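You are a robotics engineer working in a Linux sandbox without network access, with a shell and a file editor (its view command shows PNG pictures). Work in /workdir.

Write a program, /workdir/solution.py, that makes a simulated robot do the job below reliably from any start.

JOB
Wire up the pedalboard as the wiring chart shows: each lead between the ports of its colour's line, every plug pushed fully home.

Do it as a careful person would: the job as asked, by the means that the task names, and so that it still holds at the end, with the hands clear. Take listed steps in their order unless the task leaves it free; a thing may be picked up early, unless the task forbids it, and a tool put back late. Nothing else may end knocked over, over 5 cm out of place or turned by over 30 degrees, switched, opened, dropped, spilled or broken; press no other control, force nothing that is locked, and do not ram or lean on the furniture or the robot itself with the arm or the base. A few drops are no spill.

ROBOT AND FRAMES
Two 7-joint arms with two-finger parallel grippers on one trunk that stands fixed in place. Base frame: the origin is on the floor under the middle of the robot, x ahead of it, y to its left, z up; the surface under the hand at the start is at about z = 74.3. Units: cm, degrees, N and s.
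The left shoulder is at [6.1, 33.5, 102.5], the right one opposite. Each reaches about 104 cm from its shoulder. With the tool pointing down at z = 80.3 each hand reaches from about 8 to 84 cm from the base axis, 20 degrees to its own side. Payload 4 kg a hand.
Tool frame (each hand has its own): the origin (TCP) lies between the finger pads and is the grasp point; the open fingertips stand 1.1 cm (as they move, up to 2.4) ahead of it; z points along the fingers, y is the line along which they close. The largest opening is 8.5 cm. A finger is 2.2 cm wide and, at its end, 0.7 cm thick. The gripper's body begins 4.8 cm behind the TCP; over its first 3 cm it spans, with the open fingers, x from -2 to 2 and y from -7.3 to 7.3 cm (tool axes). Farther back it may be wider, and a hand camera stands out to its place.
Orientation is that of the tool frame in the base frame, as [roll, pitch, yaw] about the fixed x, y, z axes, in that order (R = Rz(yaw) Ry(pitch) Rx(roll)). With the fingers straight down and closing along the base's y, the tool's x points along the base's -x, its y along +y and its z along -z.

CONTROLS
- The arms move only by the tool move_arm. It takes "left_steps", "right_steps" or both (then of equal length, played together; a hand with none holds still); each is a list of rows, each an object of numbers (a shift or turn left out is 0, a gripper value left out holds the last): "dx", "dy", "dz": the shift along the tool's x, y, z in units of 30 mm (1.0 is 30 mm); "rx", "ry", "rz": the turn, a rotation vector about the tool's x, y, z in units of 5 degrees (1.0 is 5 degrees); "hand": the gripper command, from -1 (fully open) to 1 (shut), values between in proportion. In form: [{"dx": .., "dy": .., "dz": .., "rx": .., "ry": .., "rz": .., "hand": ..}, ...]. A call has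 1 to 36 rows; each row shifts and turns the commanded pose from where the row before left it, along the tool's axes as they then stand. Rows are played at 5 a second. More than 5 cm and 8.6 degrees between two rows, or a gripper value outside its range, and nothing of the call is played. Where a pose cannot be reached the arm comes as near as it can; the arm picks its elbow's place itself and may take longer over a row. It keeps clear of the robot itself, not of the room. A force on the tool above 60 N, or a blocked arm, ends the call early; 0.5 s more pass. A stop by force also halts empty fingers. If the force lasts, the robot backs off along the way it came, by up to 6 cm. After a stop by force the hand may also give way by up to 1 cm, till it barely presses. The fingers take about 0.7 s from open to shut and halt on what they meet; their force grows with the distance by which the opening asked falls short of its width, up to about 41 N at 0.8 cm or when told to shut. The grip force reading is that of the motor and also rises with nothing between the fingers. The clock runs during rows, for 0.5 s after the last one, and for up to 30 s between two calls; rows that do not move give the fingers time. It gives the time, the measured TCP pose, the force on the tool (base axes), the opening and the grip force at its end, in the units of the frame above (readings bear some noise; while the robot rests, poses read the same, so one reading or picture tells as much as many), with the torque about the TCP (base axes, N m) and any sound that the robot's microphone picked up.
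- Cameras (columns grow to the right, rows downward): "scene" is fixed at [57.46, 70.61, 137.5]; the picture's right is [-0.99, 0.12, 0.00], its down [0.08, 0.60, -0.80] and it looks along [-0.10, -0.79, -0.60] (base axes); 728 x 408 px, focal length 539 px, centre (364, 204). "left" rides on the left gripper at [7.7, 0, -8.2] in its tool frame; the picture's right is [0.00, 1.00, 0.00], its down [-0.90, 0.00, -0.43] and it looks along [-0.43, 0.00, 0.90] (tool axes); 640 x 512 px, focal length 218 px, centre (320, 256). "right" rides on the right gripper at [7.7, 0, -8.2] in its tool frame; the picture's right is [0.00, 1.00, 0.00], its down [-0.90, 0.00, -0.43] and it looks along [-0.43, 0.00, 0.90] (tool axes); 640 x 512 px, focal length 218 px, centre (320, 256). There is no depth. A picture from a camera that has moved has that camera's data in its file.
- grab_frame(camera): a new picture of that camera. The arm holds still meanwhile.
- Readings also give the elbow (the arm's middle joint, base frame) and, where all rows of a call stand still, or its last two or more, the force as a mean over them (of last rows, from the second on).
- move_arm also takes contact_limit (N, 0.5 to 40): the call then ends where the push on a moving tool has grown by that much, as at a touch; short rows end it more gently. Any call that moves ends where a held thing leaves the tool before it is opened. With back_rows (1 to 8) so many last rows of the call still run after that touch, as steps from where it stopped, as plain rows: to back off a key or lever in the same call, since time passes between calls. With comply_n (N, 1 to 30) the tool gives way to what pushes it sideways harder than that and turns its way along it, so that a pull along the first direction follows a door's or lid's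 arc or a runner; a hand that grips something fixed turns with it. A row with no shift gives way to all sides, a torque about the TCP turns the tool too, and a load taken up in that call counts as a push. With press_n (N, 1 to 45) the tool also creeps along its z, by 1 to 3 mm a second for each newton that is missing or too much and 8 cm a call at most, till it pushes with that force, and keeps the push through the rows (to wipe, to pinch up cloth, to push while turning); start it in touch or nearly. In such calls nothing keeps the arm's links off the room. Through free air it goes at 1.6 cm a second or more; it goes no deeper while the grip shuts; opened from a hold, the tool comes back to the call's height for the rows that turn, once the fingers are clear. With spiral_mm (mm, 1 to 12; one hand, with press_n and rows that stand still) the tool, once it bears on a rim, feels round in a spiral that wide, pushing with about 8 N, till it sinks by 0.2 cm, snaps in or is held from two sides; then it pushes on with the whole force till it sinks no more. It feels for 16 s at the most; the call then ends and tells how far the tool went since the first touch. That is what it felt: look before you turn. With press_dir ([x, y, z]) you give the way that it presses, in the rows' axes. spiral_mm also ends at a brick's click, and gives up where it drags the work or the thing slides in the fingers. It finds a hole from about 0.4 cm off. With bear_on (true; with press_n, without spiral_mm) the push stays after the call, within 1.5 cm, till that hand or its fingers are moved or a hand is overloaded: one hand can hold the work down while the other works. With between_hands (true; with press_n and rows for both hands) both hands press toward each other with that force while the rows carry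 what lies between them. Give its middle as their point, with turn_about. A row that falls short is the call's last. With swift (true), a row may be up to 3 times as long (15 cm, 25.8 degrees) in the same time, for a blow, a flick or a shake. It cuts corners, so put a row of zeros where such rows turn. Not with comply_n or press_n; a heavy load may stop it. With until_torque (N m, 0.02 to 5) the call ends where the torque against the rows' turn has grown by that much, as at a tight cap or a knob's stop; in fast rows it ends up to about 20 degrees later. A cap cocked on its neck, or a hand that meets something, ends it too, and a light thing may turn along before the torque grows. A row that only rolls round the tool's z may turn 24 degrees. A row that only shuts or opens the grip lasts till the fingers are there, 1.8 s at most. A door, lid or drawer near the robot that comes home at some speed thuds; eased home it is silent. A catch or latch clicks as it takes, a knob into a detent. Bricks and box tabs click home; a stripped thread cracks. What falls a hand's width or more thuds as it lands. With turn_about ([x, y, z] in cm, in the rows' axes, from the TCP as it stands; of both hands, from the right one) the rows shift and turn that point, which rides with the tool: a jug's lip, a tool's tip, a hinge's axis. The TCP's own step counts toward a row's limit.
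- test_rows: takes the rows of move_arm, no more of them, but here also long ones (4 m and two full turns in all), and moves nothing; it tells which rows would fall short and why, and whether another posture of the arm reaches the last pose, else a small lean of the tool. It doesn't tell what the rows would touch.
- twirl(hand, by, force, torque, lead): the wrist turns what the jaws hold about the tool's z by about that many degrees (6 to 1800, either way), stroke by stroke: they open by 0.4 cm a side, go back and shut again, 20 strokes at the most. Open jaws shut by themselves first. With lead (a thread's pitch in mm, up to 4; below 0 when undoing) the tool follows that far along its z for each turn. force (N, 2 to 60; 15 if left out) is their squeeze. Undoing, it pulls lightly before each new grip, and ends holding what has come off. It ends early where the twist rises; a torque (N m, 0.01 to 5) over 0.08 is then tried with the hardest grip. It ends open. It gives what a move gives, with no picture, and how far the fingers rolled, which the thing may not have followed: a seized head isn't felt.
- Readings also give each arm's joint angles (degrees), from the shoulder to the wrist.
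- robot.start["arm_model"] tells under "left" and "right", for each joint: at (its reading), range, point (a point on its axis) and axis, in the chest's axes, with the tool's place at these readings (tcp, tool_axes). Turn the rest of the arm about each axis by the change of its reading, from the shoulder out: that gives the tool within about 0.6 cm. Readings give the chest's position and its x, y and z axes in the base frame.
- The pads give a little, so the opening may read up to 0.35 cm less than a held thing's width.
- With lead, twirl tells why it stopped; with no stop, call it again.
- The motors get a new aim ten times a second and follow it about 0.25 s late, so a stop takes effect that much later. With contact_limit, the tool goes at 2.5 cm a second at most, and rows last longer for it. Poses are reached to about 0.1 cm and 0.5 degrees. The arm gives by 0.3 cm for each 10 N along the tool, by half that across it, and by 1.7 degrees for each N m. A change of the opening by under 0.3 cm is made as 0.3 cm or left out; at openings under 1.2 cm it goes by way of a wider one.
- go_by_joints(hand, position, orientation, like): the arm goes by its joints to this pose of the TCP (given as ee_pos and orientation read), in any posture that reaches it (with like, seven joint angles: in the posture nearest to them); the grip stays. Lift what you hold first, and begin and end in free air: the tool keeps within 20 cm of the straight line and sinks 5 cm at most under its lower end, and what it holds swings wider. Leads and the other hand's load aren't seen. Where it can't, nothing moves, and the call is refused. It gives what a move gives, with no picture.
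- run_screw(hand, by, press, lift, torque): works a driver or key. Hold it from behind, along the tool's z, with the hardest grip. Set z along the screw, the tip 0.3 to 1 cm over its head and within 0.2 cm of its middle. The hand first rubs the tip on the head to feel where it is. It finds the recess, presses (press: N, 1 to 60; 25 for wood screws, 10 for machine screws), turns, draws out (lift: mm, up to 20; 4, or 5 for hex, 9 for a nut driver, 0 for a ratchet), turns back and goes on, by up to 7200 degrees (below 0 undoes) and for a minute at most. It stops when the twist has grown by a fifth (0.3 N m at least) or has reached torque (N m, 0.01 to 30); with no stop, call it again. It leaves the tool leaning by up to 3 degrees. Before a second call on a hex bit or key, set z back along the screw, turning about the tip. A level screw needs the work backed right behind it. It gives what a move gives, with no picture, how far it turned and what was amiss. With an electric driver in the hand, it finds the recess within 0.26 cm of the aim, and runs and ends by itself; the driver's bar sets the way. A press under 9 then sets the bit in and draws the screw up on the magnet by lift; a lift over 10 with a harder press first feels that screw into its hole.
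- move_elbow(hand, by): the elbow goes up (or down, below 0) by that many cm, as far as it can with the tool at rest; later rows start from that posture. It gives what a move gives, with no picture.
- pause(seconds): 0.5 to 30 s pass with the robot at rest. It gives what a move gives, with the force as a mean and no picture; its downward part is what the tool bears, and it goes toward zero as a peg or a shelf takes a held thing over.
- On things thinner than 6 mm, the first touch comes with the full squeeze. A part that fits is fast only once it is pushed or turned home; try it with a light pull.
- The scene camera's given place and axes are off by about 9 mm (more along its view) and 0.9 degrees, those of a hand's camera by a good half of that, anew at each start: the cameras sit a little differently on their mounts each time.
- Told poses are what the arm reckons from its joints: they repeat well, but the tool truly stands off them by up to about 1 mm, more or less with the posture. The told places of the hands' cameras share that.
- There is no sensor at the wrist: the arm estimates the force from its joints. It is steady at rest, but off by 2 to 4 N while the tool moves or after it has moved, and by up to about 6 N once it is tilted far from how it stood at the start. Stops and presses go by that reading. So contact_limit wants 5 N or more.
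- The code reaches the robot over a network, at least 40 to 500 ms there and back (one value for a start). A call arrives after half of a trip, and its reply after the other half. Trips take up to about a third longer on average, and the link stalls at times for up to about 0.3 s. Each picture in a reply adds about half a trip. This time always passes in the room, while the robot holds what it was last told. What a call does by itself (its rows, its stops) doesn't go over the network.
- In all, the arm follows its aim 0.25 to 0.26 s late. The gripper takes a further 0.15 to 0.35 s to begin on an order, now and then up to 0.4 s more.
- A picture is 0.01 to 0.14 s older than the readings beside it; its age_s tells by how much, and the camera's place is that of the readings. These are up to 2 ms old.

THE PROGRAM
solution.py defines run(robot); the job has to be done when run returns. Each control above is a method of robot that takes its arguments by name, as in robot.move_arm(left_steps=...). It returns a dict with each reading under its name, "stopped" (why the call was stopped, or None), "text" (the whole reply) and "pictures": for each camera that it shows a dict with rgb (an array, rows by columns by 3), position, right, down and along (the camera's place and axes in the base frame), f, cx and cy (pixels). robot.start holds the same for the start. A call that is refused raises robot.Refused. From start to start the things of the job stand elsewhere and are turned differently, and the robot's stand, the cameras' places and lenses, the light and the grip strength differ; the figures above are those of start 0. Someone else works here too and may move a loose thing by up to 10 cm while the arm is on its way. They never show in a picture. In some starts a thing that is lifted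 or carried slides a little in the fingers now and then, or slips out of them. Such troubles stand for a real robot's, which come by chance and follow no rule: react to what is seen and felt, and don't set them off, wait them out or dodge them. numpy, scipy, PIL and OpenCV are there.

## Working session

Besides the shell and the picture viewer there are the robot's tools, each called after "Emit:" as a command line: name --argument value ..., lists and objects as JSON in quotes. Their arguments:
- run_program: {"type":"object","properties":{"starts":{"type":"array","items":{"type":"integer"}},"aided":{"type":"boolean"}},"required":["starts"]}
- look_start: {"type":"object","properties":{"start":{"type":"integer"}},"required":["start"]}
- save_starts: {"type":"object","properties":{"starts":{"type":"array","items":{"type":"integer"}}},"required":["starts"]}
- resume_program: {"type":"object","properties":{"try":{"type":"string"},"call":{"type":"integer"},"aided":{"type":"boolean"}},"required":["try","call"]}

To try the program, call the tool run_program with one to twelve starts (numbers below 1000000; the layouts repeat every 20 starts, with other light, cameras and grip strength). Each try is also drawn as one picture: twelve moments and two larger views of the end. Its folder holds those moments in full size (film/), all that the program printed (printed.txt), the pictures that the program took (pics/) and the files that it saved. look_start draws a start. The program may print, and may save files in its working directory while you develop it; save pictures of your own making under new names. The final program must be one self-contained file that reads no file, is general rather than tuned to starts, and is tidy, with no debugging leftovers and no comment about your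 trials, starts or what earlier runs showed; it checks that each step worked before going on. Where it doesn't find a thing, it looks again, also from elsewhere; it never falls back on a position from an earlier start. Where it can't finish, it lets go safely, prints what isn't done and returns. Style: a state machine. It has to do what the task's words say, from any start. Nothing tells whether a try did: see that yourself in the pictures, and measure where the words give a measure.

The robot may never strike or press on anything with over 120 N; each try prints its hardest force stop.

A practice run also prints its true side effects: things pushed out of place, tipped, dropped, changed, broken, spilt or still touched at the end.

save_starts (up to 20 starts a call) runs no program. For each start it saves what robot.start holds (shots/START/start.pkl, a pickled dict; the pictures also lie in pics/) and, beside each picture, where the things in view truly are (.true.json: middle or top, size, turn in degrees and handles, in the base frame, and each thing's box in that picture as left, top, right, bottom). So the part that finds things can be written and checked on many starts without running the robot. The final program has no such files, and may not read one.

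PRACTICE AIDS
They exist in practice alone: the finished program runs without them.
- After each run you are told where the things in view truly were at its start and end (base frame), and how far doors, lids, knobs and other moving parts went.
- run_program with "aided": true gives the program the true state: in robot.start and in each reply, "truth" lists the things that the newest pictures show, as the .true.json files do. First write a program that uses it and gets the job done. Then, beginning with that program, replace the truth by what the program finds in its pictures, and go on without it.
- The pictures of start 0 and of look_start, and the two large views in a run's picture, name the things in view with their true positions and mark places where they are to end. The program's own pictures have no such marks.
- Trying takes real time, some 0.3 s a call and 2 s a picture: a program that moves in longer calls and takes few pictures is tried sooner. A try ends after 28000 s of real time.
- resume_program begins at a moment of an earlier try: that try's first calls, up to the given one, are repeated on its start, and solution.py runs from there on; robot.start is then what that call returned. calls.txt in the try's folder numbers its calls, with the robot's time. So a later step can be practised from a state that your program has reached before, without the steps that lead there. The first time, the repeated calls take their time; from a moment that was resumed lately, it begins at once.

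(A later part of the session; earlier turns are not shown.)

View /tmp/m0.png

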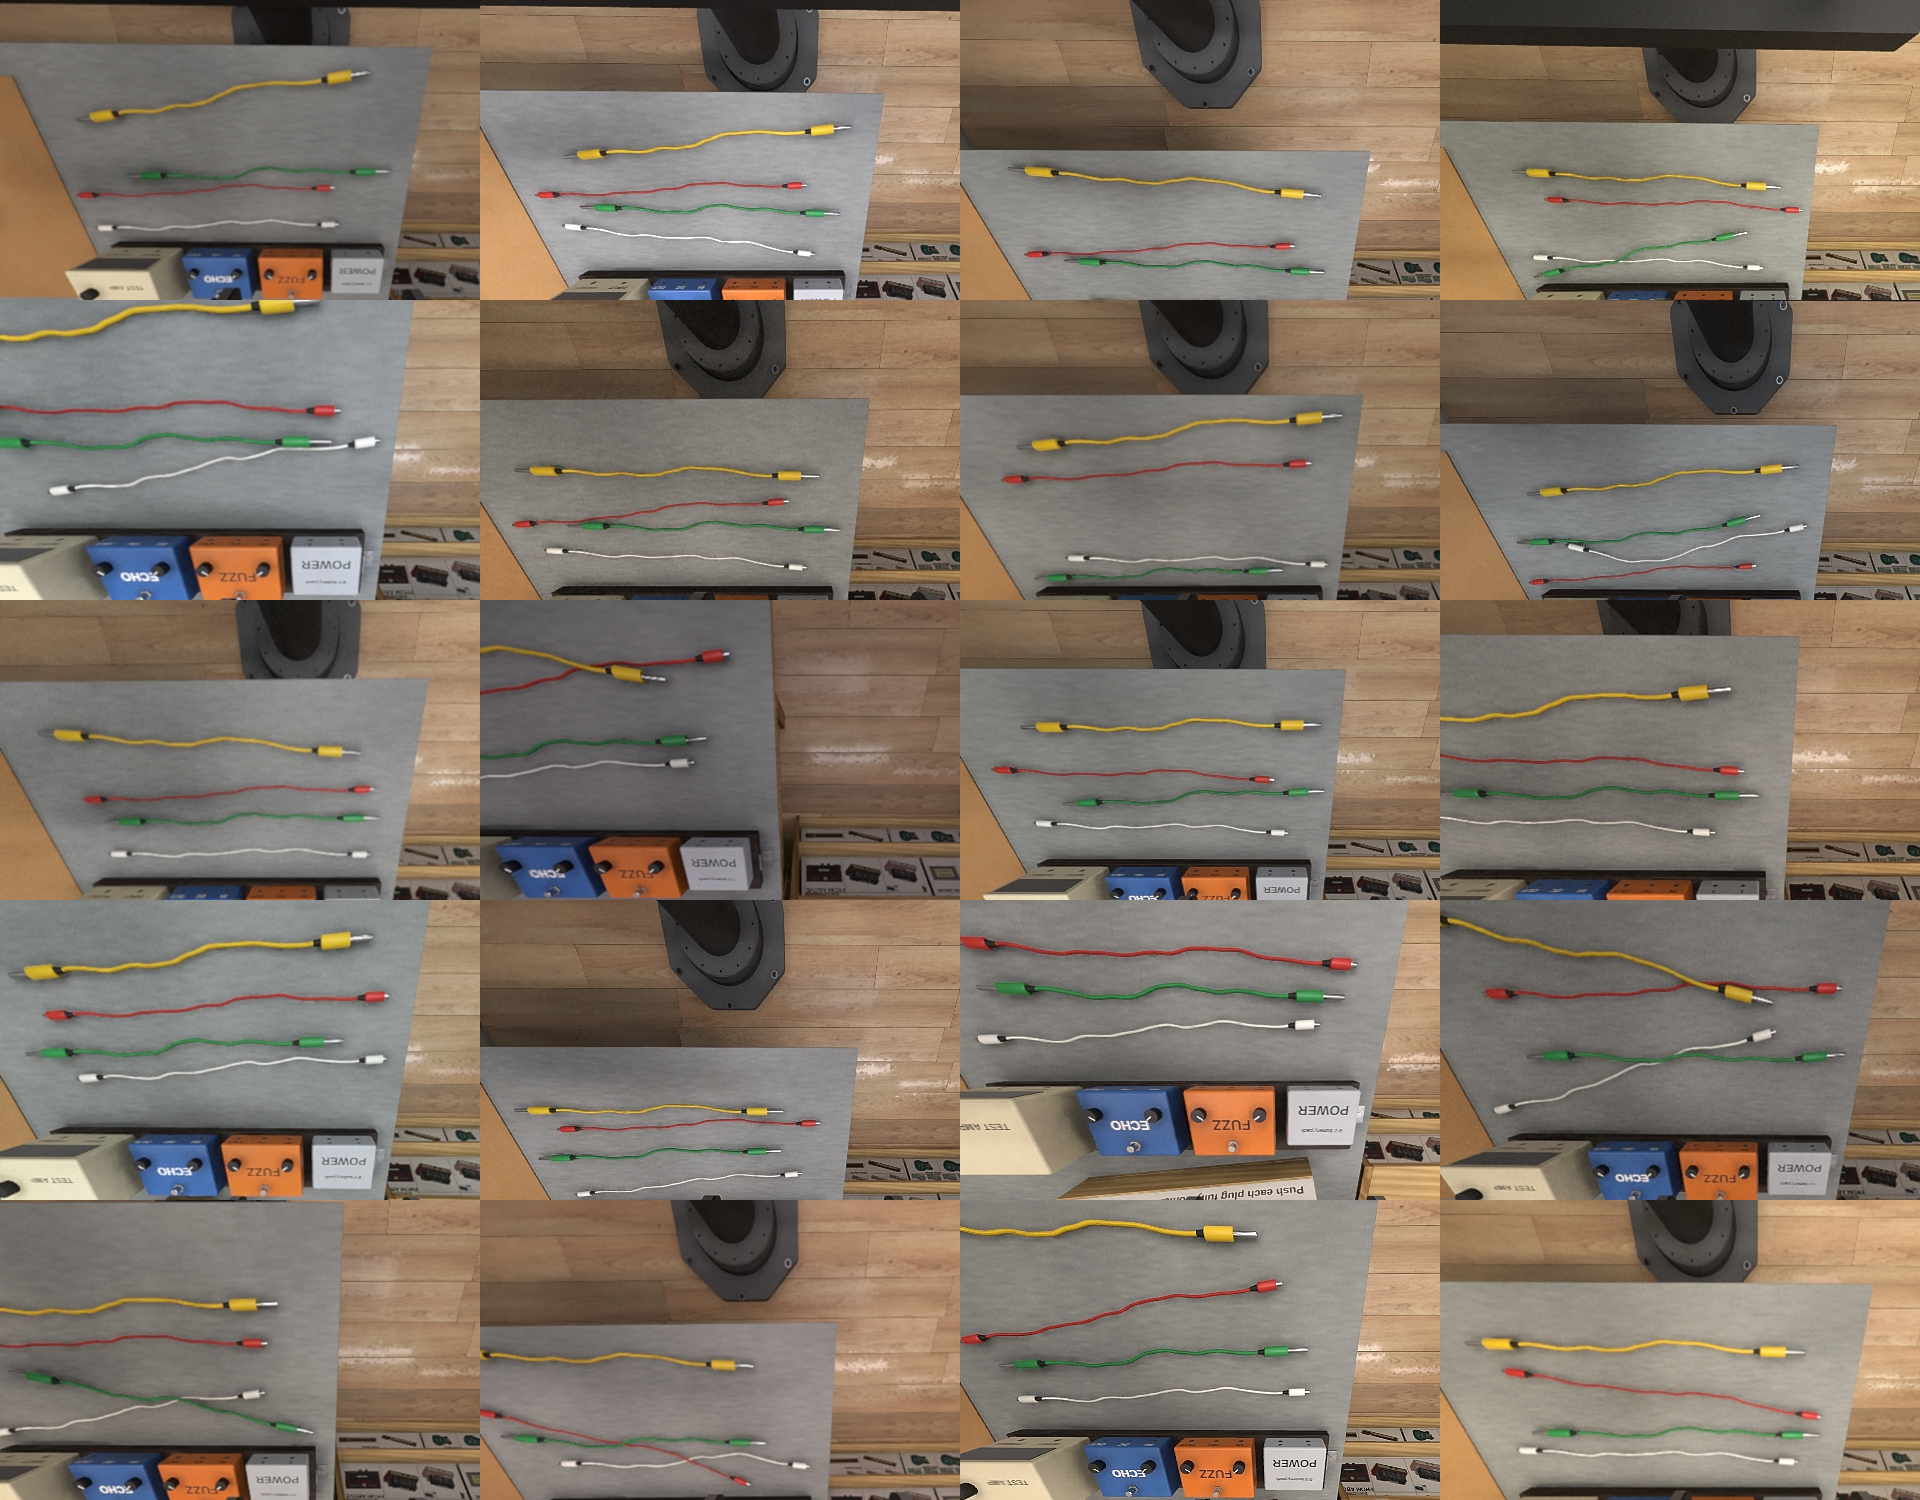

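```bash
mkdir -p /workdir/dev && cd /workdir && cat > dev/base.py <<'EOF'
import numpy as np, pickle, time, os
from scipy.spatial.transform import Rotation as Rot

def rot_of(rpy):
    return Rot.from_euler('xyz', rpy, degrees=True).as_matrix()

def tool_rot(heading, lean):
    """heading: direction (deg) in which the camera looks; lean: fingers tilt forward."""
    h, l = np.radians(heading), np.radians(lean)
    a = np.array([np.cos(h), np.sin(h), 0.0]); up = np.array([0, 0, 1.0])
    z = a*np.sin(l) - up*np.cos(l)
    y = np.cross(up, a)
    return np.column_stack([np.cross(y, z), y, z])

def rows_to(p0, R0, p1, R1, step=4.0, turn=8.0, n=None):
    rv = Rot.from_matrix(R0.T @ R1).as_rotvec()
    if n is None:
        n = int(max(1, np.ceil(np.linalg.norm(p1-p0)/step), np.ceil(np.degrees(np.linalg.norm(rv))/turn)))
    rows = []; R = R0
    dR = Rot.from_rotvec(rv/n).as_matrix()
    for i in range(n):
        d = R.T @ (p1-p0)/n/3.0
        r = np.degrees(rv/n)/5.0
        rows.append(dict(dx=float(d[0]), dy=float(d[1]), dz=float(d[2]), rx=float(r[0]), ry=float(r[1]), rz=float(r[2])))
        R = R @ dR
    return rows

class Bot:
    def __init__(s, robot):
        s.r = robot; s.last = robot.start; s.log = []
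    def pose(s, h):
        return np.array(s.last[h+'_ee_pos']), rot_of(s.last[h+'_orientation'])
    def note(s, name, r, t0):
        if 'left_ee_pos' in r: s.last = r
        print('##', name, 'real %.1f' % (time.time()-t0), 'pics', list(r.get('pictures', {})), 'stopped', r.get('stopped'))
        return r
    def call(s, name, **kw):
        t0 = time.time()
        return s.note(name, getattr(s.r, name)(**kw), t0)
    def goto(s, h, p, R, hand=None, step=4.0, turn=8.0, **kw):
        rows = rows_to(*s.pose(h), np.array(p, float), R, step, turn)
        if hand is not None:
            rows[0]['hand'] = hand
        r = s.call('move_arm', **{h+'_steps': rows}, **kw)
        print('   ', h, np.round(p, 2), '->', r[h+'_ee_pos'], r[h+'_orientation'], 'F', r[h+'_force'], 'gap', r[h+'_finger_gap'], 'grip', r[h+'_grip_force'], 't', r['time'])
        return r
    def snap(s, cam, tag):
        r = s.call('grab_frame', camera=cam)
        d = dict(r['pictures'][cam]); d['truth'] = r.get('truth'); d['read'] = {k: v for k, v in s.last.items() if k not in ('pictures', 'truth')}
        pickle.dump(d, open(f'snap_{tag}.pkl', 'wb'))
        return r
EOF
cat > dev/e1.py <<'EOF'

def run(robot):
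    b = Bot(robot)
    print(os.getcwd(), os.listdir('.'), [a for a in dir(robot) if a[0] != '_'])
    print(robot.start.get('truth'))
    r = b.goto('right', [45, -40, 105], tool_rot(0, 0))
    print(r['text']); print(r.keys())
    r = b.goto('left', [42, 5, 90], tool_rot(0, 30))
    r = b.snap('left', 'a'); print(r['text']); print(r.keys())
    r = b.goto('left', [48, 12, 82], tool_rot(0, 30)); b.snap('left', 'b')
    r = b.goto('left', [48, 4, 82], tool_rot(0, 30)); b.snap('left', 'c')
    r = b.goto('left', [48, -5, 82], tool_rot(0, 30)); b.snap('left', 'd')
    r = b.goto('left', [48, -14, 82], tool_rot(0, 30)); b.snap('left', 'e')
    print(r['text'])
    b.snap('right', 'f'); b.snap('scene', 'g')
EOF
cat dev/base.py dev/e1.py > solution.py
```

```text
(no output)
```

Emit:
run_program --starts '[0]' --aided true

```text
start 0: the program ran to its end; ended at 10 s after 13 calls; force stops 0; side effects: none; picture: runs/002_start0/film.png
truly, at the start (base frame, cm): yellow patch lead middle [29.4, -5.0, 74.3]; yellow plug middle [26.8, 15.2, 74.6], turned 15.0 degrees; yellow plug middle [32.4, -25.2, 74.6], turned 28.0 degrees; green patch lead middle [40.8, 0.1, 74.3]; green plug middle [40.4, 20.5, 74.6], turned 12.0 degrees; green plug middle [41.5, -20.3, 74.6], turned 8.0 degrees; red power lead middle [44.0, -10.3, 74.3]; red plug middle [43.3, 12.1, 74.6], turned 74.0 degrees; red plug middle [45.0, -32.7, 74.6], turned 13.0 degrees; white power lead middle [50.7, -9.3, 74.3]; white plug middle [50.3, 13.1, 74.6], turned 15.0 degrees; white plug middle [51.4, -31.6, 74.6], turned 9.0 degrees; blue duster middle [48.3, -63.1, 76.4], its own corners [[52.3, -61.2, 74.4], [45.9, -53.4, 74.4], [54.6, -62.8, 76.7], [44.5, -74.9, 74.4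]], 22% lying open
truly, at the end (base frame, cm): yellow patch lead middle [29.4, -5.0, 74.3]; yellow plug middle [26.8, 15.2, 74.6], turned 15.0 degrees; yellow plug middle [32.4, -25.2, 74.6], turned 28.0 degrees; green patch lead middle [40.8, 0.1, 74.3]; green plug middle [40.4, 20.5, 74.6], turned 12.0 degrees; green plug middle [41.5, -20.3, 74.6], turned 8.0 degrees; red power lead middle [44.0, -10.3, 74.3]; red plug middle [43.3, 12.1, 74.6], turned 74.0 degrees; red plug middle [45.0, -32.7, 74.6], turned 13.0 degrees; white power lead middle [50.7, -9.3, 74.3]; white plug middle [50.3, 13.1, 74.6], turned 15.0 degrees; white plug middle [51.4, -31.6, 74.6], turned 9.0 degrees; blue duster middle [48.3, -63.1, 76.4], its own corners [[52.3, -61.2, 74.4], [45.9, -53.4, 74.4], [54.6, -62.8, 76.7], [44.5, -74.9, 74.4]], 22% lying open; wiring chart middle [86.3, 0.7, 91.1], turned -104.0 degrees
z of: [360.0, -50.0]
chest position: [-0.01, 0.0, 102.48]
chest axes: [[1.0, 0.0, 0.0], [0.0, 1.0, 0.0], [0.0, 0.0, 1.0]]
dict_keys(['stopped', 'text', 'time', 'left_ee_pos', 'left_orientation', 'left_force', 'left_wrist_torque', 'left_finger_gap', 'left_grip_force', 'left_joint angles', 'left_elbow', 'right_ee_pos', 'right_orientation', 'right_force', 'right_wrist_torque', 'right_finger_gap', 'right_grip_force', 'right_joint angles', 'right_elbow', "right joints allow a turn about the tool's z of", 'chest position', 'chest axes', 'truth', 'pictures'])
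## move_arm real 0.5 pics [] stopped None
    left [42  5 90] -> [42.01, 5.0, 90.04] [179.9, 29.8, 179.9] F [1.9, 1.1, -1.4] gap 8.52 grip 0.1 t 3.2
## grab_frame real 0.7 pics ['left'] stopped None
taken
dict_keys(['stopped', 'text', 'taken', 'truth', 'pictures'])
## move_arm real 0.5 pics [] stopped None
    left [48 12 82] -> [48.04, 11.97, 81.99] [-179.7, 30.1, -179.8] F [0.2, 0.5, -1.2] gap 8.52 grip 0.1 t 5.3
## grab_frame real 0.8 pics ['left'] stopped None
## move_arm real 0.3 pics [] stopped None
    left [48  4 82] -> [47.95, 4.02, 81.95] [179.5, 30.0, -180.0] F [-0.3, 1.8, -2.2] gap 8.52 grip 0.0 t 6.8
## grab_frame real 0.3 pics ['left'] stopped None
## move_arm real 0.3 pics [] stopped None
    left [48 -5 82] -> [47.98, -5.02, 81.97] [-179.8, 29.9, 179.9] F [-0.3, -0.8, -1.4] gap 8.52 grip 0.1 t 8.2
## grab_frame real 0.3 pics ['left'] stopped None
## move_arm real 0.3 pics [] stopped None
    left [ 48 -14  82] -> [48.0, -13.94, 82.02] [-179.8, 30.1, 180.0] F [1.2, 0.9, -2.3] gap 8.52 grip 0.1 t 9.7
## grab_frame real 0.3 pics ['left'] stopped None
time: 9.7
left_ee_pos: [48.0, -13.94, 82.02]
left_orientation: [-179.8, 30.1, 180.0]
left_force: [1.2, 0.9, -2.3]
left_wrist_torque: [-0.14, 0.09, -0.08]
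left_finger_gap: 8.52
left_grip_force: 0.1
left_joint angles: [58.9, 48.0, -2.7, 86.1, 46.9, 39.7, 84.3]
left_elbow: [22.6, 6.5, 130.58]
right_ee_pos: [44.99, -40.02, 105.02]
right_orientation: [180.0, 0.1, -180.0]
right_force: [0.1, -1.0, -0.7]
right_wrist_torque: [0.3, 0.07, -0.01]
right_finger_gap: 8.52
right_grip_force: 0.0
right_joint angles: [-58.4, 28.7, -74.5, 90.0, 27.8, 82.6, 162.0]
right_elbow: [15.42, -50.19, 139.68]
left joints allow a turn about the tool's z of: [100.0, -340.0]
chest position: [-0.01, 0.0, 102.48]
chest axes: [[1.0, -0.0001, 0.0], [0.0001, 1.0, 0.0], [0.0, 0.0, 1.0]]
## grab_frame real 0.4 pics ['right'] stopped None
## grab_frame real 0.3 pics ['scene'] stopped None
```

```bash
cd /workdir; ls -R runs/002_start0; cat runs/002_start0/calls.txt | cut -c1-200; head -c 600 runs/002_start0/printed.txt; python3 -c "
from PIL import Image
import glob
fs=sorted(glob.glob('runs/002_start0/pics/*.png'))
print(fs)
fs=[f for f in fs if '000' not in f][:6]
W=Image.new('RGB',(640*3,512*2))
for i,f in enumerate(fs):
    W.paste(Image.open(f),((i%3)*640,(i//3)*512))
W.save(f'/tmp/m0.png')
"
```

```text
runs/002_start0:
calls.txt
film
film.png
pics
printed.txt
snap_a.pkl
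snap_b.pkl
snap_c.pkl
snap_d.pkl
snap_e.pkl
snap_f.pkl
snap_g.pkl
solution.py

runs/002_start0/film:
00_0s.png
01_0s.png
02_5s.png
03_5s.png
04_5s.png
05_5s.png
06_10s.png
07_10s.png
08_10s.png
09_10s.png
10_10s.png
11_10s.png

runs/002_start0/pics:
000_left.json
000_left.png
000_right.json
000_right.png
000_scene.json
000_scene.png
003_left.json
003_left.png
006_left.json
006_left.png
008_left.json
008_left.png
010_left.json
010_left.png
012_left.json
012_left.png
013_right.json
013_right.png
014_scene.json
014_scene.png
1 1.3 s move_arm
2 3.2 s move_arm
3 3.4 s grab_frame
4 5.3 s move_arm
5 5.4 s grab_frame
6 6.8 s move_arm
7 6.9 s grab_frame
8 8.2 s move_arm
9 8.3 s grab_frame
10 9.7 s move_arm
11 9.8 s grab_frame
12 10.0 s grab_frame
13 10.2 s grab_frame
/workdir/runs/002_start0 ['.link', 'solution.py', 'printed.txt', 'pics'] ['Refused', 'start']
[{'name': 'yellow patch lead', 'centre': [29.4, -5.0, 74.3], 'corners': [[27.3, 11.6, 74.6], [31.9, -21.5, 74.6], [31.9, -21.5, 74.6], [27.3, 11.6, 74.6]], 'top_z': 74.7}, {'name': 'yellow plug', 'centre': [26.8, 15.2, 74.6], 'size': [1.3, 1.4, 7.4], 'yaw': 15.0, 'tilt': 90, 'foot_top_z': [74.0, 75.3]}, {'name': 'yellow plug', 'centre': [32.4, -25.2, 74.6], 'size': [1.3, 1.4, 7.4], 'yaw': 28.0, 'tilt': 90, 'foot_top_z': [74.0, 75.3]}, {'name': 'green patch lead', 'centre': [40.8, 0.1, 74.3], 'corners'['runs/002_start0/pics/000_left.png', 'runs/002_start0/pics/000_right.png', 'runs/002_start0/pics/000_scene.png', 'runs/002_start0/pics/003_left.png', 'runs/002_start0/pics/006_left.png', 'runs/002_start0/pics/008_left.png', 'runs/002_start0/pics/010_left.png', 'runs/002_start0/pics/012_left.png', 'runs/002_start0/pics/013_right.png', 'runs/002_start0/pics/014_scene.png']
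```

View /tmp/m0.png

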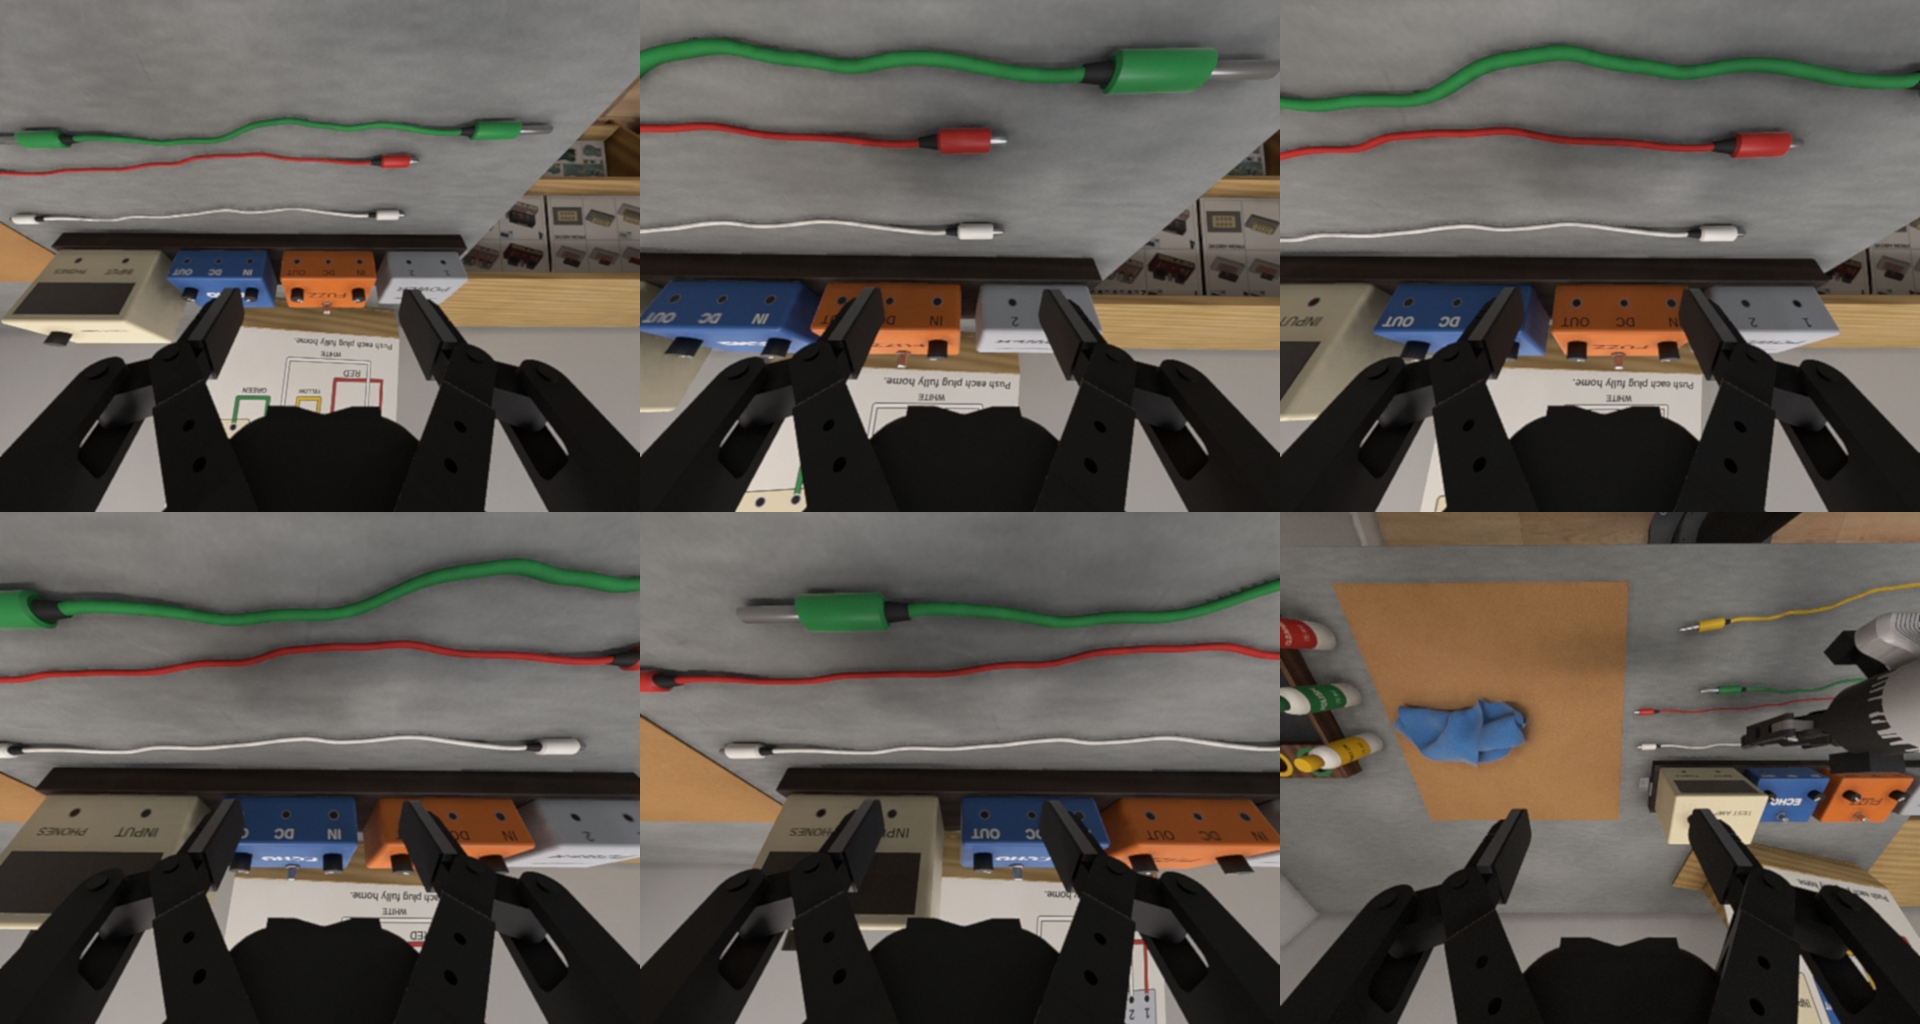

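```bash
cd /workdir; cat > dev/util.py <<'EOF'
import numpy as np, pickle, json, cv2, glob
def load(path):
    d=json.load(open(path.replace('.png','.json')))
    d={k:(np.array(v) if isinstance(v,list) else v) for k,v in d.items()}
    d['rgb']=cv2.imread(path)[:,:,::-1].copy()
    return d
def ray(p,u,v):
    d=p['along']+p['right']*(u-p['cx'])/p['f']+p['down']*(v-p['cy'])/p['f']
    return d/np.linalg.norm(d)
def proj(p,X):
    d=np.asarray(X)-p['position']; z=d@p['along']
    return np.stack([p['cx']+p['f']*(d@p['right'])/z,p['cy']+p['f']*(d@p['down'])/z],-1)
def tri(obs):
    A=np.zeros((3,3));b=np.zeros(3)
    for p,u,v in obs:
        d=ray(p,u,v);M=np.eye(3)-np.outer(d,d);A+=M;b+=M@p['position']
    X=np.linalg.solve(A,b)
    return X,[np.round(proj(p,X)-[u,v],1) for p,u,v in obs]
def sheet(ims,cols,path,scale=1):
    ims=[cv2.resize(i,None,fx=scale,fy=scale,interpolation=cv2.INTER_CUBIC if scale>1 else cv2.INTER_AREA) if scale!=1 else i for i in ims]
    h=max(i.shape[0] for i in ims);w=max(i.shape[1] for i in ims)
    W=np.zeros((h*((len(ims)+cols-1)//cols),w*cols,3),np.uint8)
    for k,i in enumerate(ims):
        W[(k//cols)*h:(k//cols)*h+i.shape[0],(k%cols)*w:(k%cols)*w+i.shape[1]]=i
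    cv2.imwrite(path,W[:,:,::-1])
EOF
cat > /tmp/a.py <<'EOF'
import sys; sys.path.insert(0,'dev')
from util import *
P={k:pickle.load(open(f'runs/002_start0/snap_{k}.pkl','rb')) for k in 'abcde'}
def cen(k,u,v):
    g=P[k]['rgb'].astype(float).sum(2)[v-8:v+9,u-8:u+9]
    bg=np.median(g); w=np.clip(bg*0.8-g,0,None)
    yy,xx=np.mgrid[v-8:v+9,u-8:u+9]
    return P[k],(w*xx).sum()/w.sum(),(w*yy).sum()/w.sum()
O={'P1':[('a',447,261),('c',518,302),('d',628,305)],'P2':[('a',411,261),('b',372,301),('c',465,302),('d',576,304)],
'FI':[('a',359,261),('b',297,301),('c',390,302),('d',500,304),('e',608,304)],'FD':[('a',328,261),('c',343,302),('d',452,303),('e',560,304)],
'FO':[('a',297,261),('b',203,300),('c',296,302),('e',511,304)],'EI':[('a',250,261),('b',129,300),('d',332,302),('e',438,304)],
'ED':[('a',219,260),('b',81,299),('c',175,301),('d',286,302),('e',391,303)],'EO':[('a',188,260),('b',34,299),('c',128,301),('e',344,303)],
'AI':[('a',126,260),('c',35,301),('d',146,301),('e',251,302)],'AP':[('a',78,260),('d',75,300),('e',180,301)]}
for n,o in O.items():
    X,r=tri([cen(*a) for a in o]); print(n,np.round(X,2),r)
sheet([P['b']['rgb'][20:170,250:640],P['e']['rgb'][60:210,60:450],P['c']['rgb'][240:390,250:640],P['d']['rgb'][240:390,0:390]],2,'/tmp/m0.png',2.4)
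EOF
python3 /tmp/a.py
```

```text
P1 [54.69 20.71 78.01] [array([-0. ,  0.2]), array([-0.1,  0.1]), array([ 0.1, -0.4])]
P2 [54.69 16.35 77.97] [array([0.1, 0.2]), array([-0.2,  0.3]), array([-0., -0.]), array([-0.1, -0.6])]
FI [54.71 10.05 77.95] [array([0.1, 0.5]), array([-0. ,  0.7]), array([-0.2,  0.3]), array([-0.5, -0.2]), array([ 0.5, -1.5])]
FD [54.68  6.04 77.95] [array([0.1, 0.6]), array([-0.1,  0.5]), array([-0.4,  0. ]), array([ 0.4, -1.3])]
FO [54.83  2.1  77.9 ] [array([0.7, 1.1]), array([-1.8, -1.7]), array([0.8, 0.9]), array([-0.7, -0.9])]
EI [54.7  -4.02 77.93] [array([-0.3,  1.1]), array([0.3, 1.4]), array([-1.1,  0.6]), array([ 1.1, -3.7])]
ED [54.54 -7.94 77.9 ] [array([0. , 0.4]), array([0.1, 0.6]), array([-0.3,  0.3]), array([-0.3, -0.1]), array([ 0.3, -1.5])]
EO [ 54.51 -11.95  77.88] [array([0. , 0.3]), array([-0.1,  0.7]), array([-0.4,  0.3]), array([ 0.1, -1.5])]
AI [ 54.46 -19.71  77.87] [array([0.2, 0.5]), array([-0.4,  0.6]), array([-0.4,  0.1]), array([ 0.4, -1.4])]
AP [ 54.27 -25.52  77.93] [array([0.1, 0.4]), array([-0.7,  0.2]), array([ 0.5, -0.9])]
```

View /tmp/m0.png

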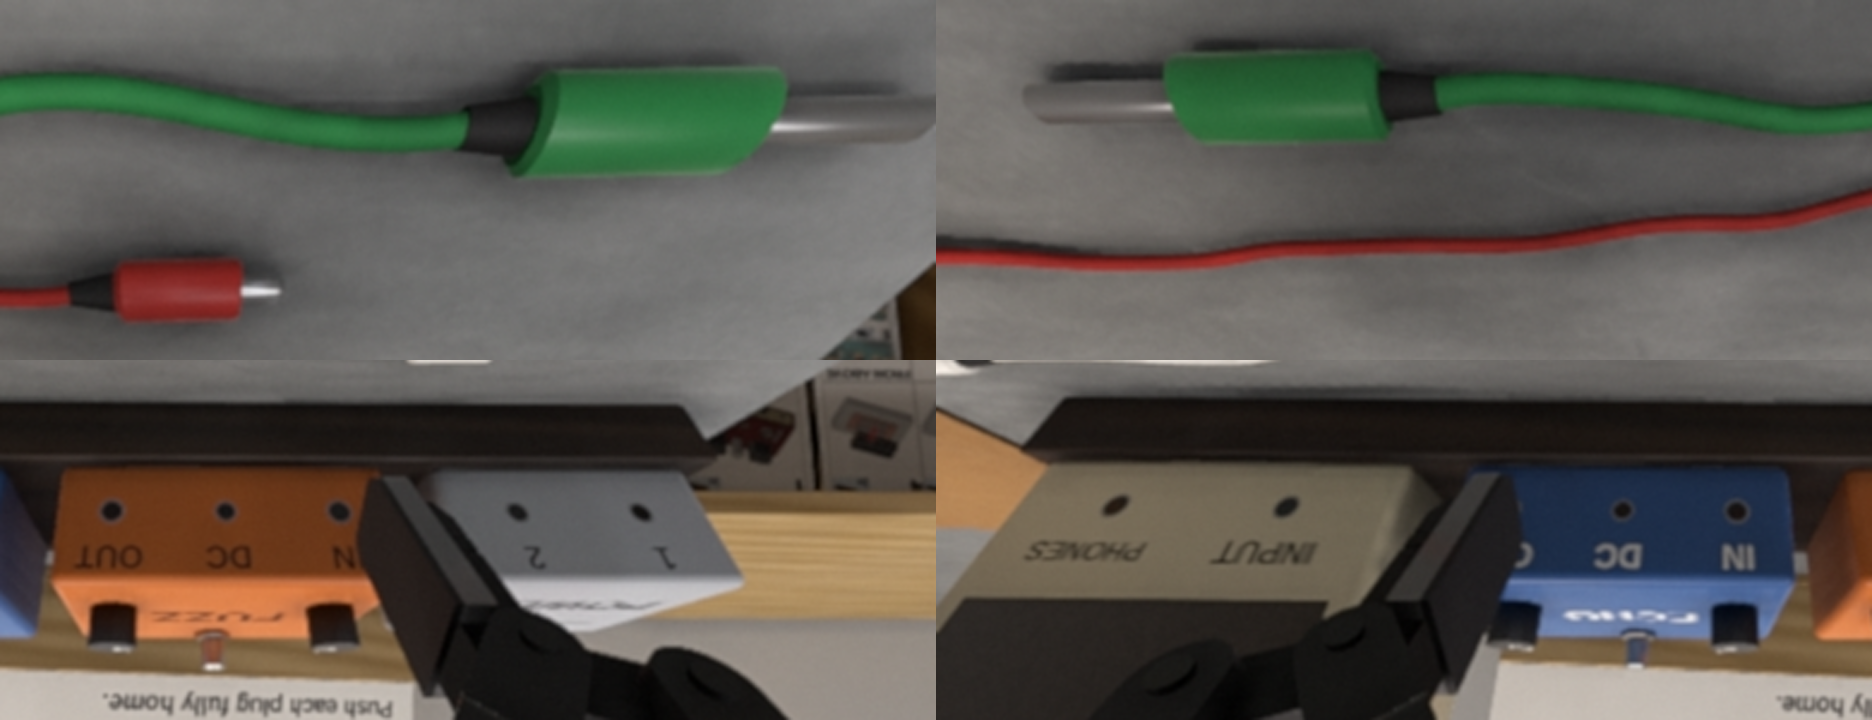

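```bash
cd /workdir && cat >> dev/base.py <<'EOF'

def unit(v):
    v = np.asarray(v, float); return v/np.linalg.norm(v)
def hand_for(gap):
    return float(np.clip(1-2*gap/8.5, -1, 1))
def look_rot(eye, target, up=(0,0,1)):
    """tool pose that puts the camera at eye, looking at target, fingers on the upper side"""
    al = unit(np.array(target)-np.array(eye)); right = unit(np.cross(up, al)); down = np.cross(al, right)
    C = np.array([[0,1,0],[-0.9026,0,-0.4305],[-0.4305,0,0.9026]])
    R = np.column_stack([right, down, al]) @ C
    return np.array(eye) - R @ np.array([7.7,0,-8.2]), R
def plugs(truth, col):
    lead = [t for t in truth if t['name'].startswith(col) and 'lead' in t['name']]
    return [t for t in truth if t['name'] == col+' plug'], lead
EOF
cat > dev/e2.py <<'EOF'

def run(robot):
    b = Bot(robot)
    ps, lead = plugs(robot.start['truth'], 'yellow')
    c = np.array(ps[0]['centre']); a = unit((c-np.array(lead[0]['corners'][0]))*[1,1,0])
    hd = np.degrees(np.arctan2(a[1], a[0])); lean = 10
    R = tool_rot(hd, lean)
    g = c - a*(3.7-1.1-1.2); g[2] = 74.65
    D = 2.0
    tcp = g - R[:,2]*D
    b.goto('right', *look_rot([40,-8,90],[27,14,75]))
    b.goto('left', tcp+[0,0,8], R, hand=hand_for(3.0)); b.snap('left','a'); b.snap('right','a2')
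    b.goto('left', tcp+[0,0,1], R, step=2); 
    b.goto('left', tcp-[0,0,1], R, step=0.2, contact_limit=6); b.snap('left','b'); b.snap('right','b2')
    p,_ = b.pose('left')
    b.goto('left', p+[0,0,0.3], R)
    r = b.call('move_arm', left_steps=[dict(hand=1.0)]); print(r['text']); b.snap('left','c'); b.snap('right','c2')
    b.goto('left', p+[0,0,6], R, step=2); b.snap('left','d'); b.snap('right','d2')
    port = np.array([54.68, 2.05, 77.95]); R2 = tool_rot(0, lean)
    b.goto('right', *look_rot([47,-12,85],[54,2,78]))
    t2 = port - np.array([5.1+3,0,0]) - R2[:,2]*D
    b.goto('left', t2+[-2,0,3], R2, step=2, turn=6); b.snap('scene','e3')
    b.goto('left', t2+[2,0,0], R2, step=1); b.snap('left','e'); r=b.snap('right','e2'); print(plugs(r['truth'],'yellow'))
EOF
cat dev/base.py dev/e2.py > solution.py
cat > dev/show.py <<'EOF'
import sys; sys.path.insert(0,'/workdir/dev')
from util import *
import os
run=sys.argv[1]; cols=int(sys.argv[2]); scale=float(sys.argv[3])
if not os.path.isdir(run): run=sorted(glob.glob('/workdir/runs/*'),key=os.path.getmtime)[-1]
fs=sorted(glob.glob(run+'/pics/*.png'))
if len(sys.argv)>4:
    want=sys.argv[4:]
    fs=[f for w in want for f in fs if os.path.basename(f).startswith(w)]
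else: fs=[f for f in fs if not os.path.basename(f).startswith('000')]
ims=[]
for f in fs:
    im=cv2.imread(f)[:,:,::-1].copy()
    if 'scene' not in f: im=im[::-1,::-1].copy()
    cv2.putText(im,os.path.basename(f)[:-4],(5,20),0,0.7,(255,255,0),2); ims.append(im)
sheet(ims,cols,'/tmp/m0.png',scale)
print(run,len(ims))
EOF
```

```text
(no output)
```

Emit:
run_program --starts '[0]' --aided true

```text
start 0: the program ran to its end; ended at 24 s after 21 calls; force stops 0; side effects: pb yellow lead a is still touched; picture: runs/003_start0/film.png
truly, at the start (base frame, cm): yellow patch lead middle [29.4, -5.0, 74.3]; yellow plug middle [26.8, 15.2, 74.6], turned 15.0 degrees; yellow plug middle [32.4, -25.2, 74.6], turned 28.0 degrees; green patch lead middle [40.8, 0.1, 74.3]; green plug middle [40.4, 20.5, 74.6], turned 12.0 degrees; green plug middle [41.5, -20.3, 74.6], turned 8.0 degrees; red power lead middle [44.0, -10.3, 74.3]; red plug middle [43.3, 12.1, 74.6], turned 74.0 degrees; red plug middle [45.0, -32.7, 74.6], turned 13.0 degrees; white power lead middle [50.7, -9.3, 74.3]; white plug middle [50.3, 13.1, 74.6], turned 15.0 degrees; white plug middle [51.4, -31.6, 74.6], turned 9.0 degrees; blue duster middle [48.3, -63.1, 76.4], its own corners [[52.3, -61.2, 74.4], [45.9, -53.4, 74.4], [54.6, -62.8, 76.7], [44.5, -74.9, 74.4]], 22% lying open
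truly, at the end (base frame, cm): yellow patch lead middle [34.5, -8.2, 75.5]; yellow plug middle [48.3, 1.0, 78.8], turned 104.0 degrees; green patch lead middle [40.8, 0.1, 74.3]; green plug middle [40.4, 20.5, 74.6], turned 12.0 degrees; green plug middle [41.5, -20.3, 74.6], turned 8.0 degrees; red power lead middle [44.0, -10.3, 74.3]; red plug middle [43.3, 12.1, 74.6], turned 74.0 degrees; white power lead middle [50.7, -9.3, 74.3]; white plug middle [50.3, 13.1, 74.6], turned 15.0 degrees; white plug middle [51.4, -31.6, 74.6], turned 9.0 degrees; wiring chart middle [86.3, 0.7, 91.1], turned -104.0 degrees
82.2] F [1.2, -1.4, -1.4] gap 2.96 grip 0.4 t 11.2
## grab_frame real 0.3 pics ['left'] stopped None
## grab_frame real 0.3 pics ['right'] stopped None
## move_arm real 0.2 pics [] stopped None
    left [27.08 13.47 76.8 ] -> [27.08, 13.43, 76.77] [179.9, 10.1, -81.9] F [1.7, -1.0, -1.2] gap 2.96 grip 0.1 t 12.4
## move_arm real 0.5 pics [] stopped None
time: 13.8
left_ee_pos: [27.08, 13.44, 76.84]
left_orientation: [179.9, 10.1, -81.9]
left_force: [1.2, -0.9, 0.3]
left_mean force: [1.34, -1.03, -0.41]
left_wrist_torque: [0.28, 0.2, 0.06]
left_finger_gap: 1.36
left_grip_force: 41.1
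left_joint angles: [44.7, 34.5, -5.1, 128.0, 18.1, 27.4, 16.0]
left_elbow: [23.32, 16.71, 137.18]
right_ee_pos: [36.34, -3.05, 90.16]
right_orientation: [174.7, 30.5, -78.8]
right_force: [-1.6, 0.9, 1.0]
right_mean force: [-1.54, 0.94, 1.07]
right_wrist_torque: [-0.01, -0.06, -0.05]
right_finger_gap: 8.52
right_grip_force: 0.0
right_joint angles: [1.8, 108.2, -146.2, 111.7, 85.3, 117.4, 175.6]
right_elbow: [46.08, -33.39, 89.7]
left joints allow a turn about the tool's z of: [210.0, -280.0]
chest position: [-0.01, 0.0, 102.48]
chest axes: [[1.0, 0.0, 0.0], [0.0, 1.0, 0.0], [0.0, 0.0, 1.0]]
## grab_frame real 0.3 pics ['left'] stopped None
## grab_frame real 0.4 pics ['right'] stopped None
## move_arm real 0.8 pics [] stopped None
    left [27.08 13.47 82.5 ] -> [27.03, 13.51, 82.5] [179.9, 10.0, -81.9] F [1.4, -0.6, -3.0] gap 1.33 grip 40.8 t 15.4
## grab_frame real 0.4 pics ['left'] stopped None
## grab_frame real 0.5 pics ['right'] stopped None
## move_arm real 0.8 pics [] stopped None
    right [52.   -2.   83.75] -> [52.03, -1.99, 83.78] [-180.0, 40.2, -116.3] F [-2.5, 0.4, 1.8] gap 8.52 grip 0.0 t 17.6
## move_arm real 2.7 pics [] stopped None
    left [44.23  2.05 82.92] -> [43.97, 2.33, 82.83] [-179.7, 10.2, 179.3] F [-6.7, 7.1, 0.0] gap 1.33 grip 40.6 t 21.6
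## grab_frame real 0.4 pics ['scene'] stopped None
## move_arm real 1.3 pics [] stopped None
    left [48.23  2.05 79.92] -> [46.39, 1.25, 81.05] [-176.7, 12.5, 176.2] F [-38.5, 11.0, 22.8] gap 1.33 grip 40.3 t 23.7
## grab_frame real 0.5 pics ['left'] stopped None
## grab_frame real 0.4 pics ['right'] stopped None
([{'name': 'yellow plug', 'centre': [48.3, 1.0, 78.8], 'size': [1.3, 1.4, 7.4], 'yaw': 104.0, 'tilt': 93, 'foot_top_z': [77.9, 79.7]}], [{'name': 'yellow patch lead', 'centre': [34.5, -8.2, 75.5], 'corners': [[31.5, -23.0, 74.6], [31.7, -23.5, 74.6], [44.6, 1.3, 78.6], [38.5, 0.6, 77.0]], 'top_z': 78.6}])
```

```bash
cd /workdir; python3 dev/show.py last 4 0.75; grep -v '^##.*None' $(ls -dt runs/* | head -1)/printed.txt | cut -c1-220 | head -12
```

```text
/workdir/runs/003_start0 11
    right [34.42  1.45 87.52] -> [36.34, -3.05, 90.16] [174.6, 30.6, -78.8] F [-1.5, 1.0, 1.4] gap 8.52 grip 0.0 t 3.9
    left [27.04 13.47 84.62] -> [27.02, 13.51, 84.63] [179.9, 10.3, -82.1] F [1.5, -0.6, 0.5] gap 2.96 grip 0.1 t 7.1
    left [27.04 13.47 77.62] -> [27.06, 13.41, 77.63] [-179.9, 9.8, -82.2] F [-0.8, -0.6, -3.5] gap 2.96 grip 0.0 t 8.9
## move_arm real 0.5 pics [] stopped stopped in row 8 (left hand): the force on the tool changed by as much as was asked; the commanded pose now lies on the row's line, as far along as the tool got
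    left [27.04 13.47 75.62] -> [27.08, 13.47, 76.5] [-179.9, 9.7, -82.2] F [1.2, -1.4, -1.4] gap 2.96 grip 0.4 t 11.2
    left [27.08 13.47 76.8 ] -> [27.08, 13.43, 76.77] [179.9, 10.1, -81.9] F [1.7, -1.0, -1.2] gap 2.96 grip 0.1 t 12.4
time: 13.8
left_ee_pos: [27.08, 13.44, 76.84]
left_orientation: [179.9, 10.1, -81.9]
left_force: [1.2, -0.9, 0.3]
left_mean force: [1.34, -1.03, -0.41]
left_wrist_torque: [0.28, 0.2, 0.06]
```

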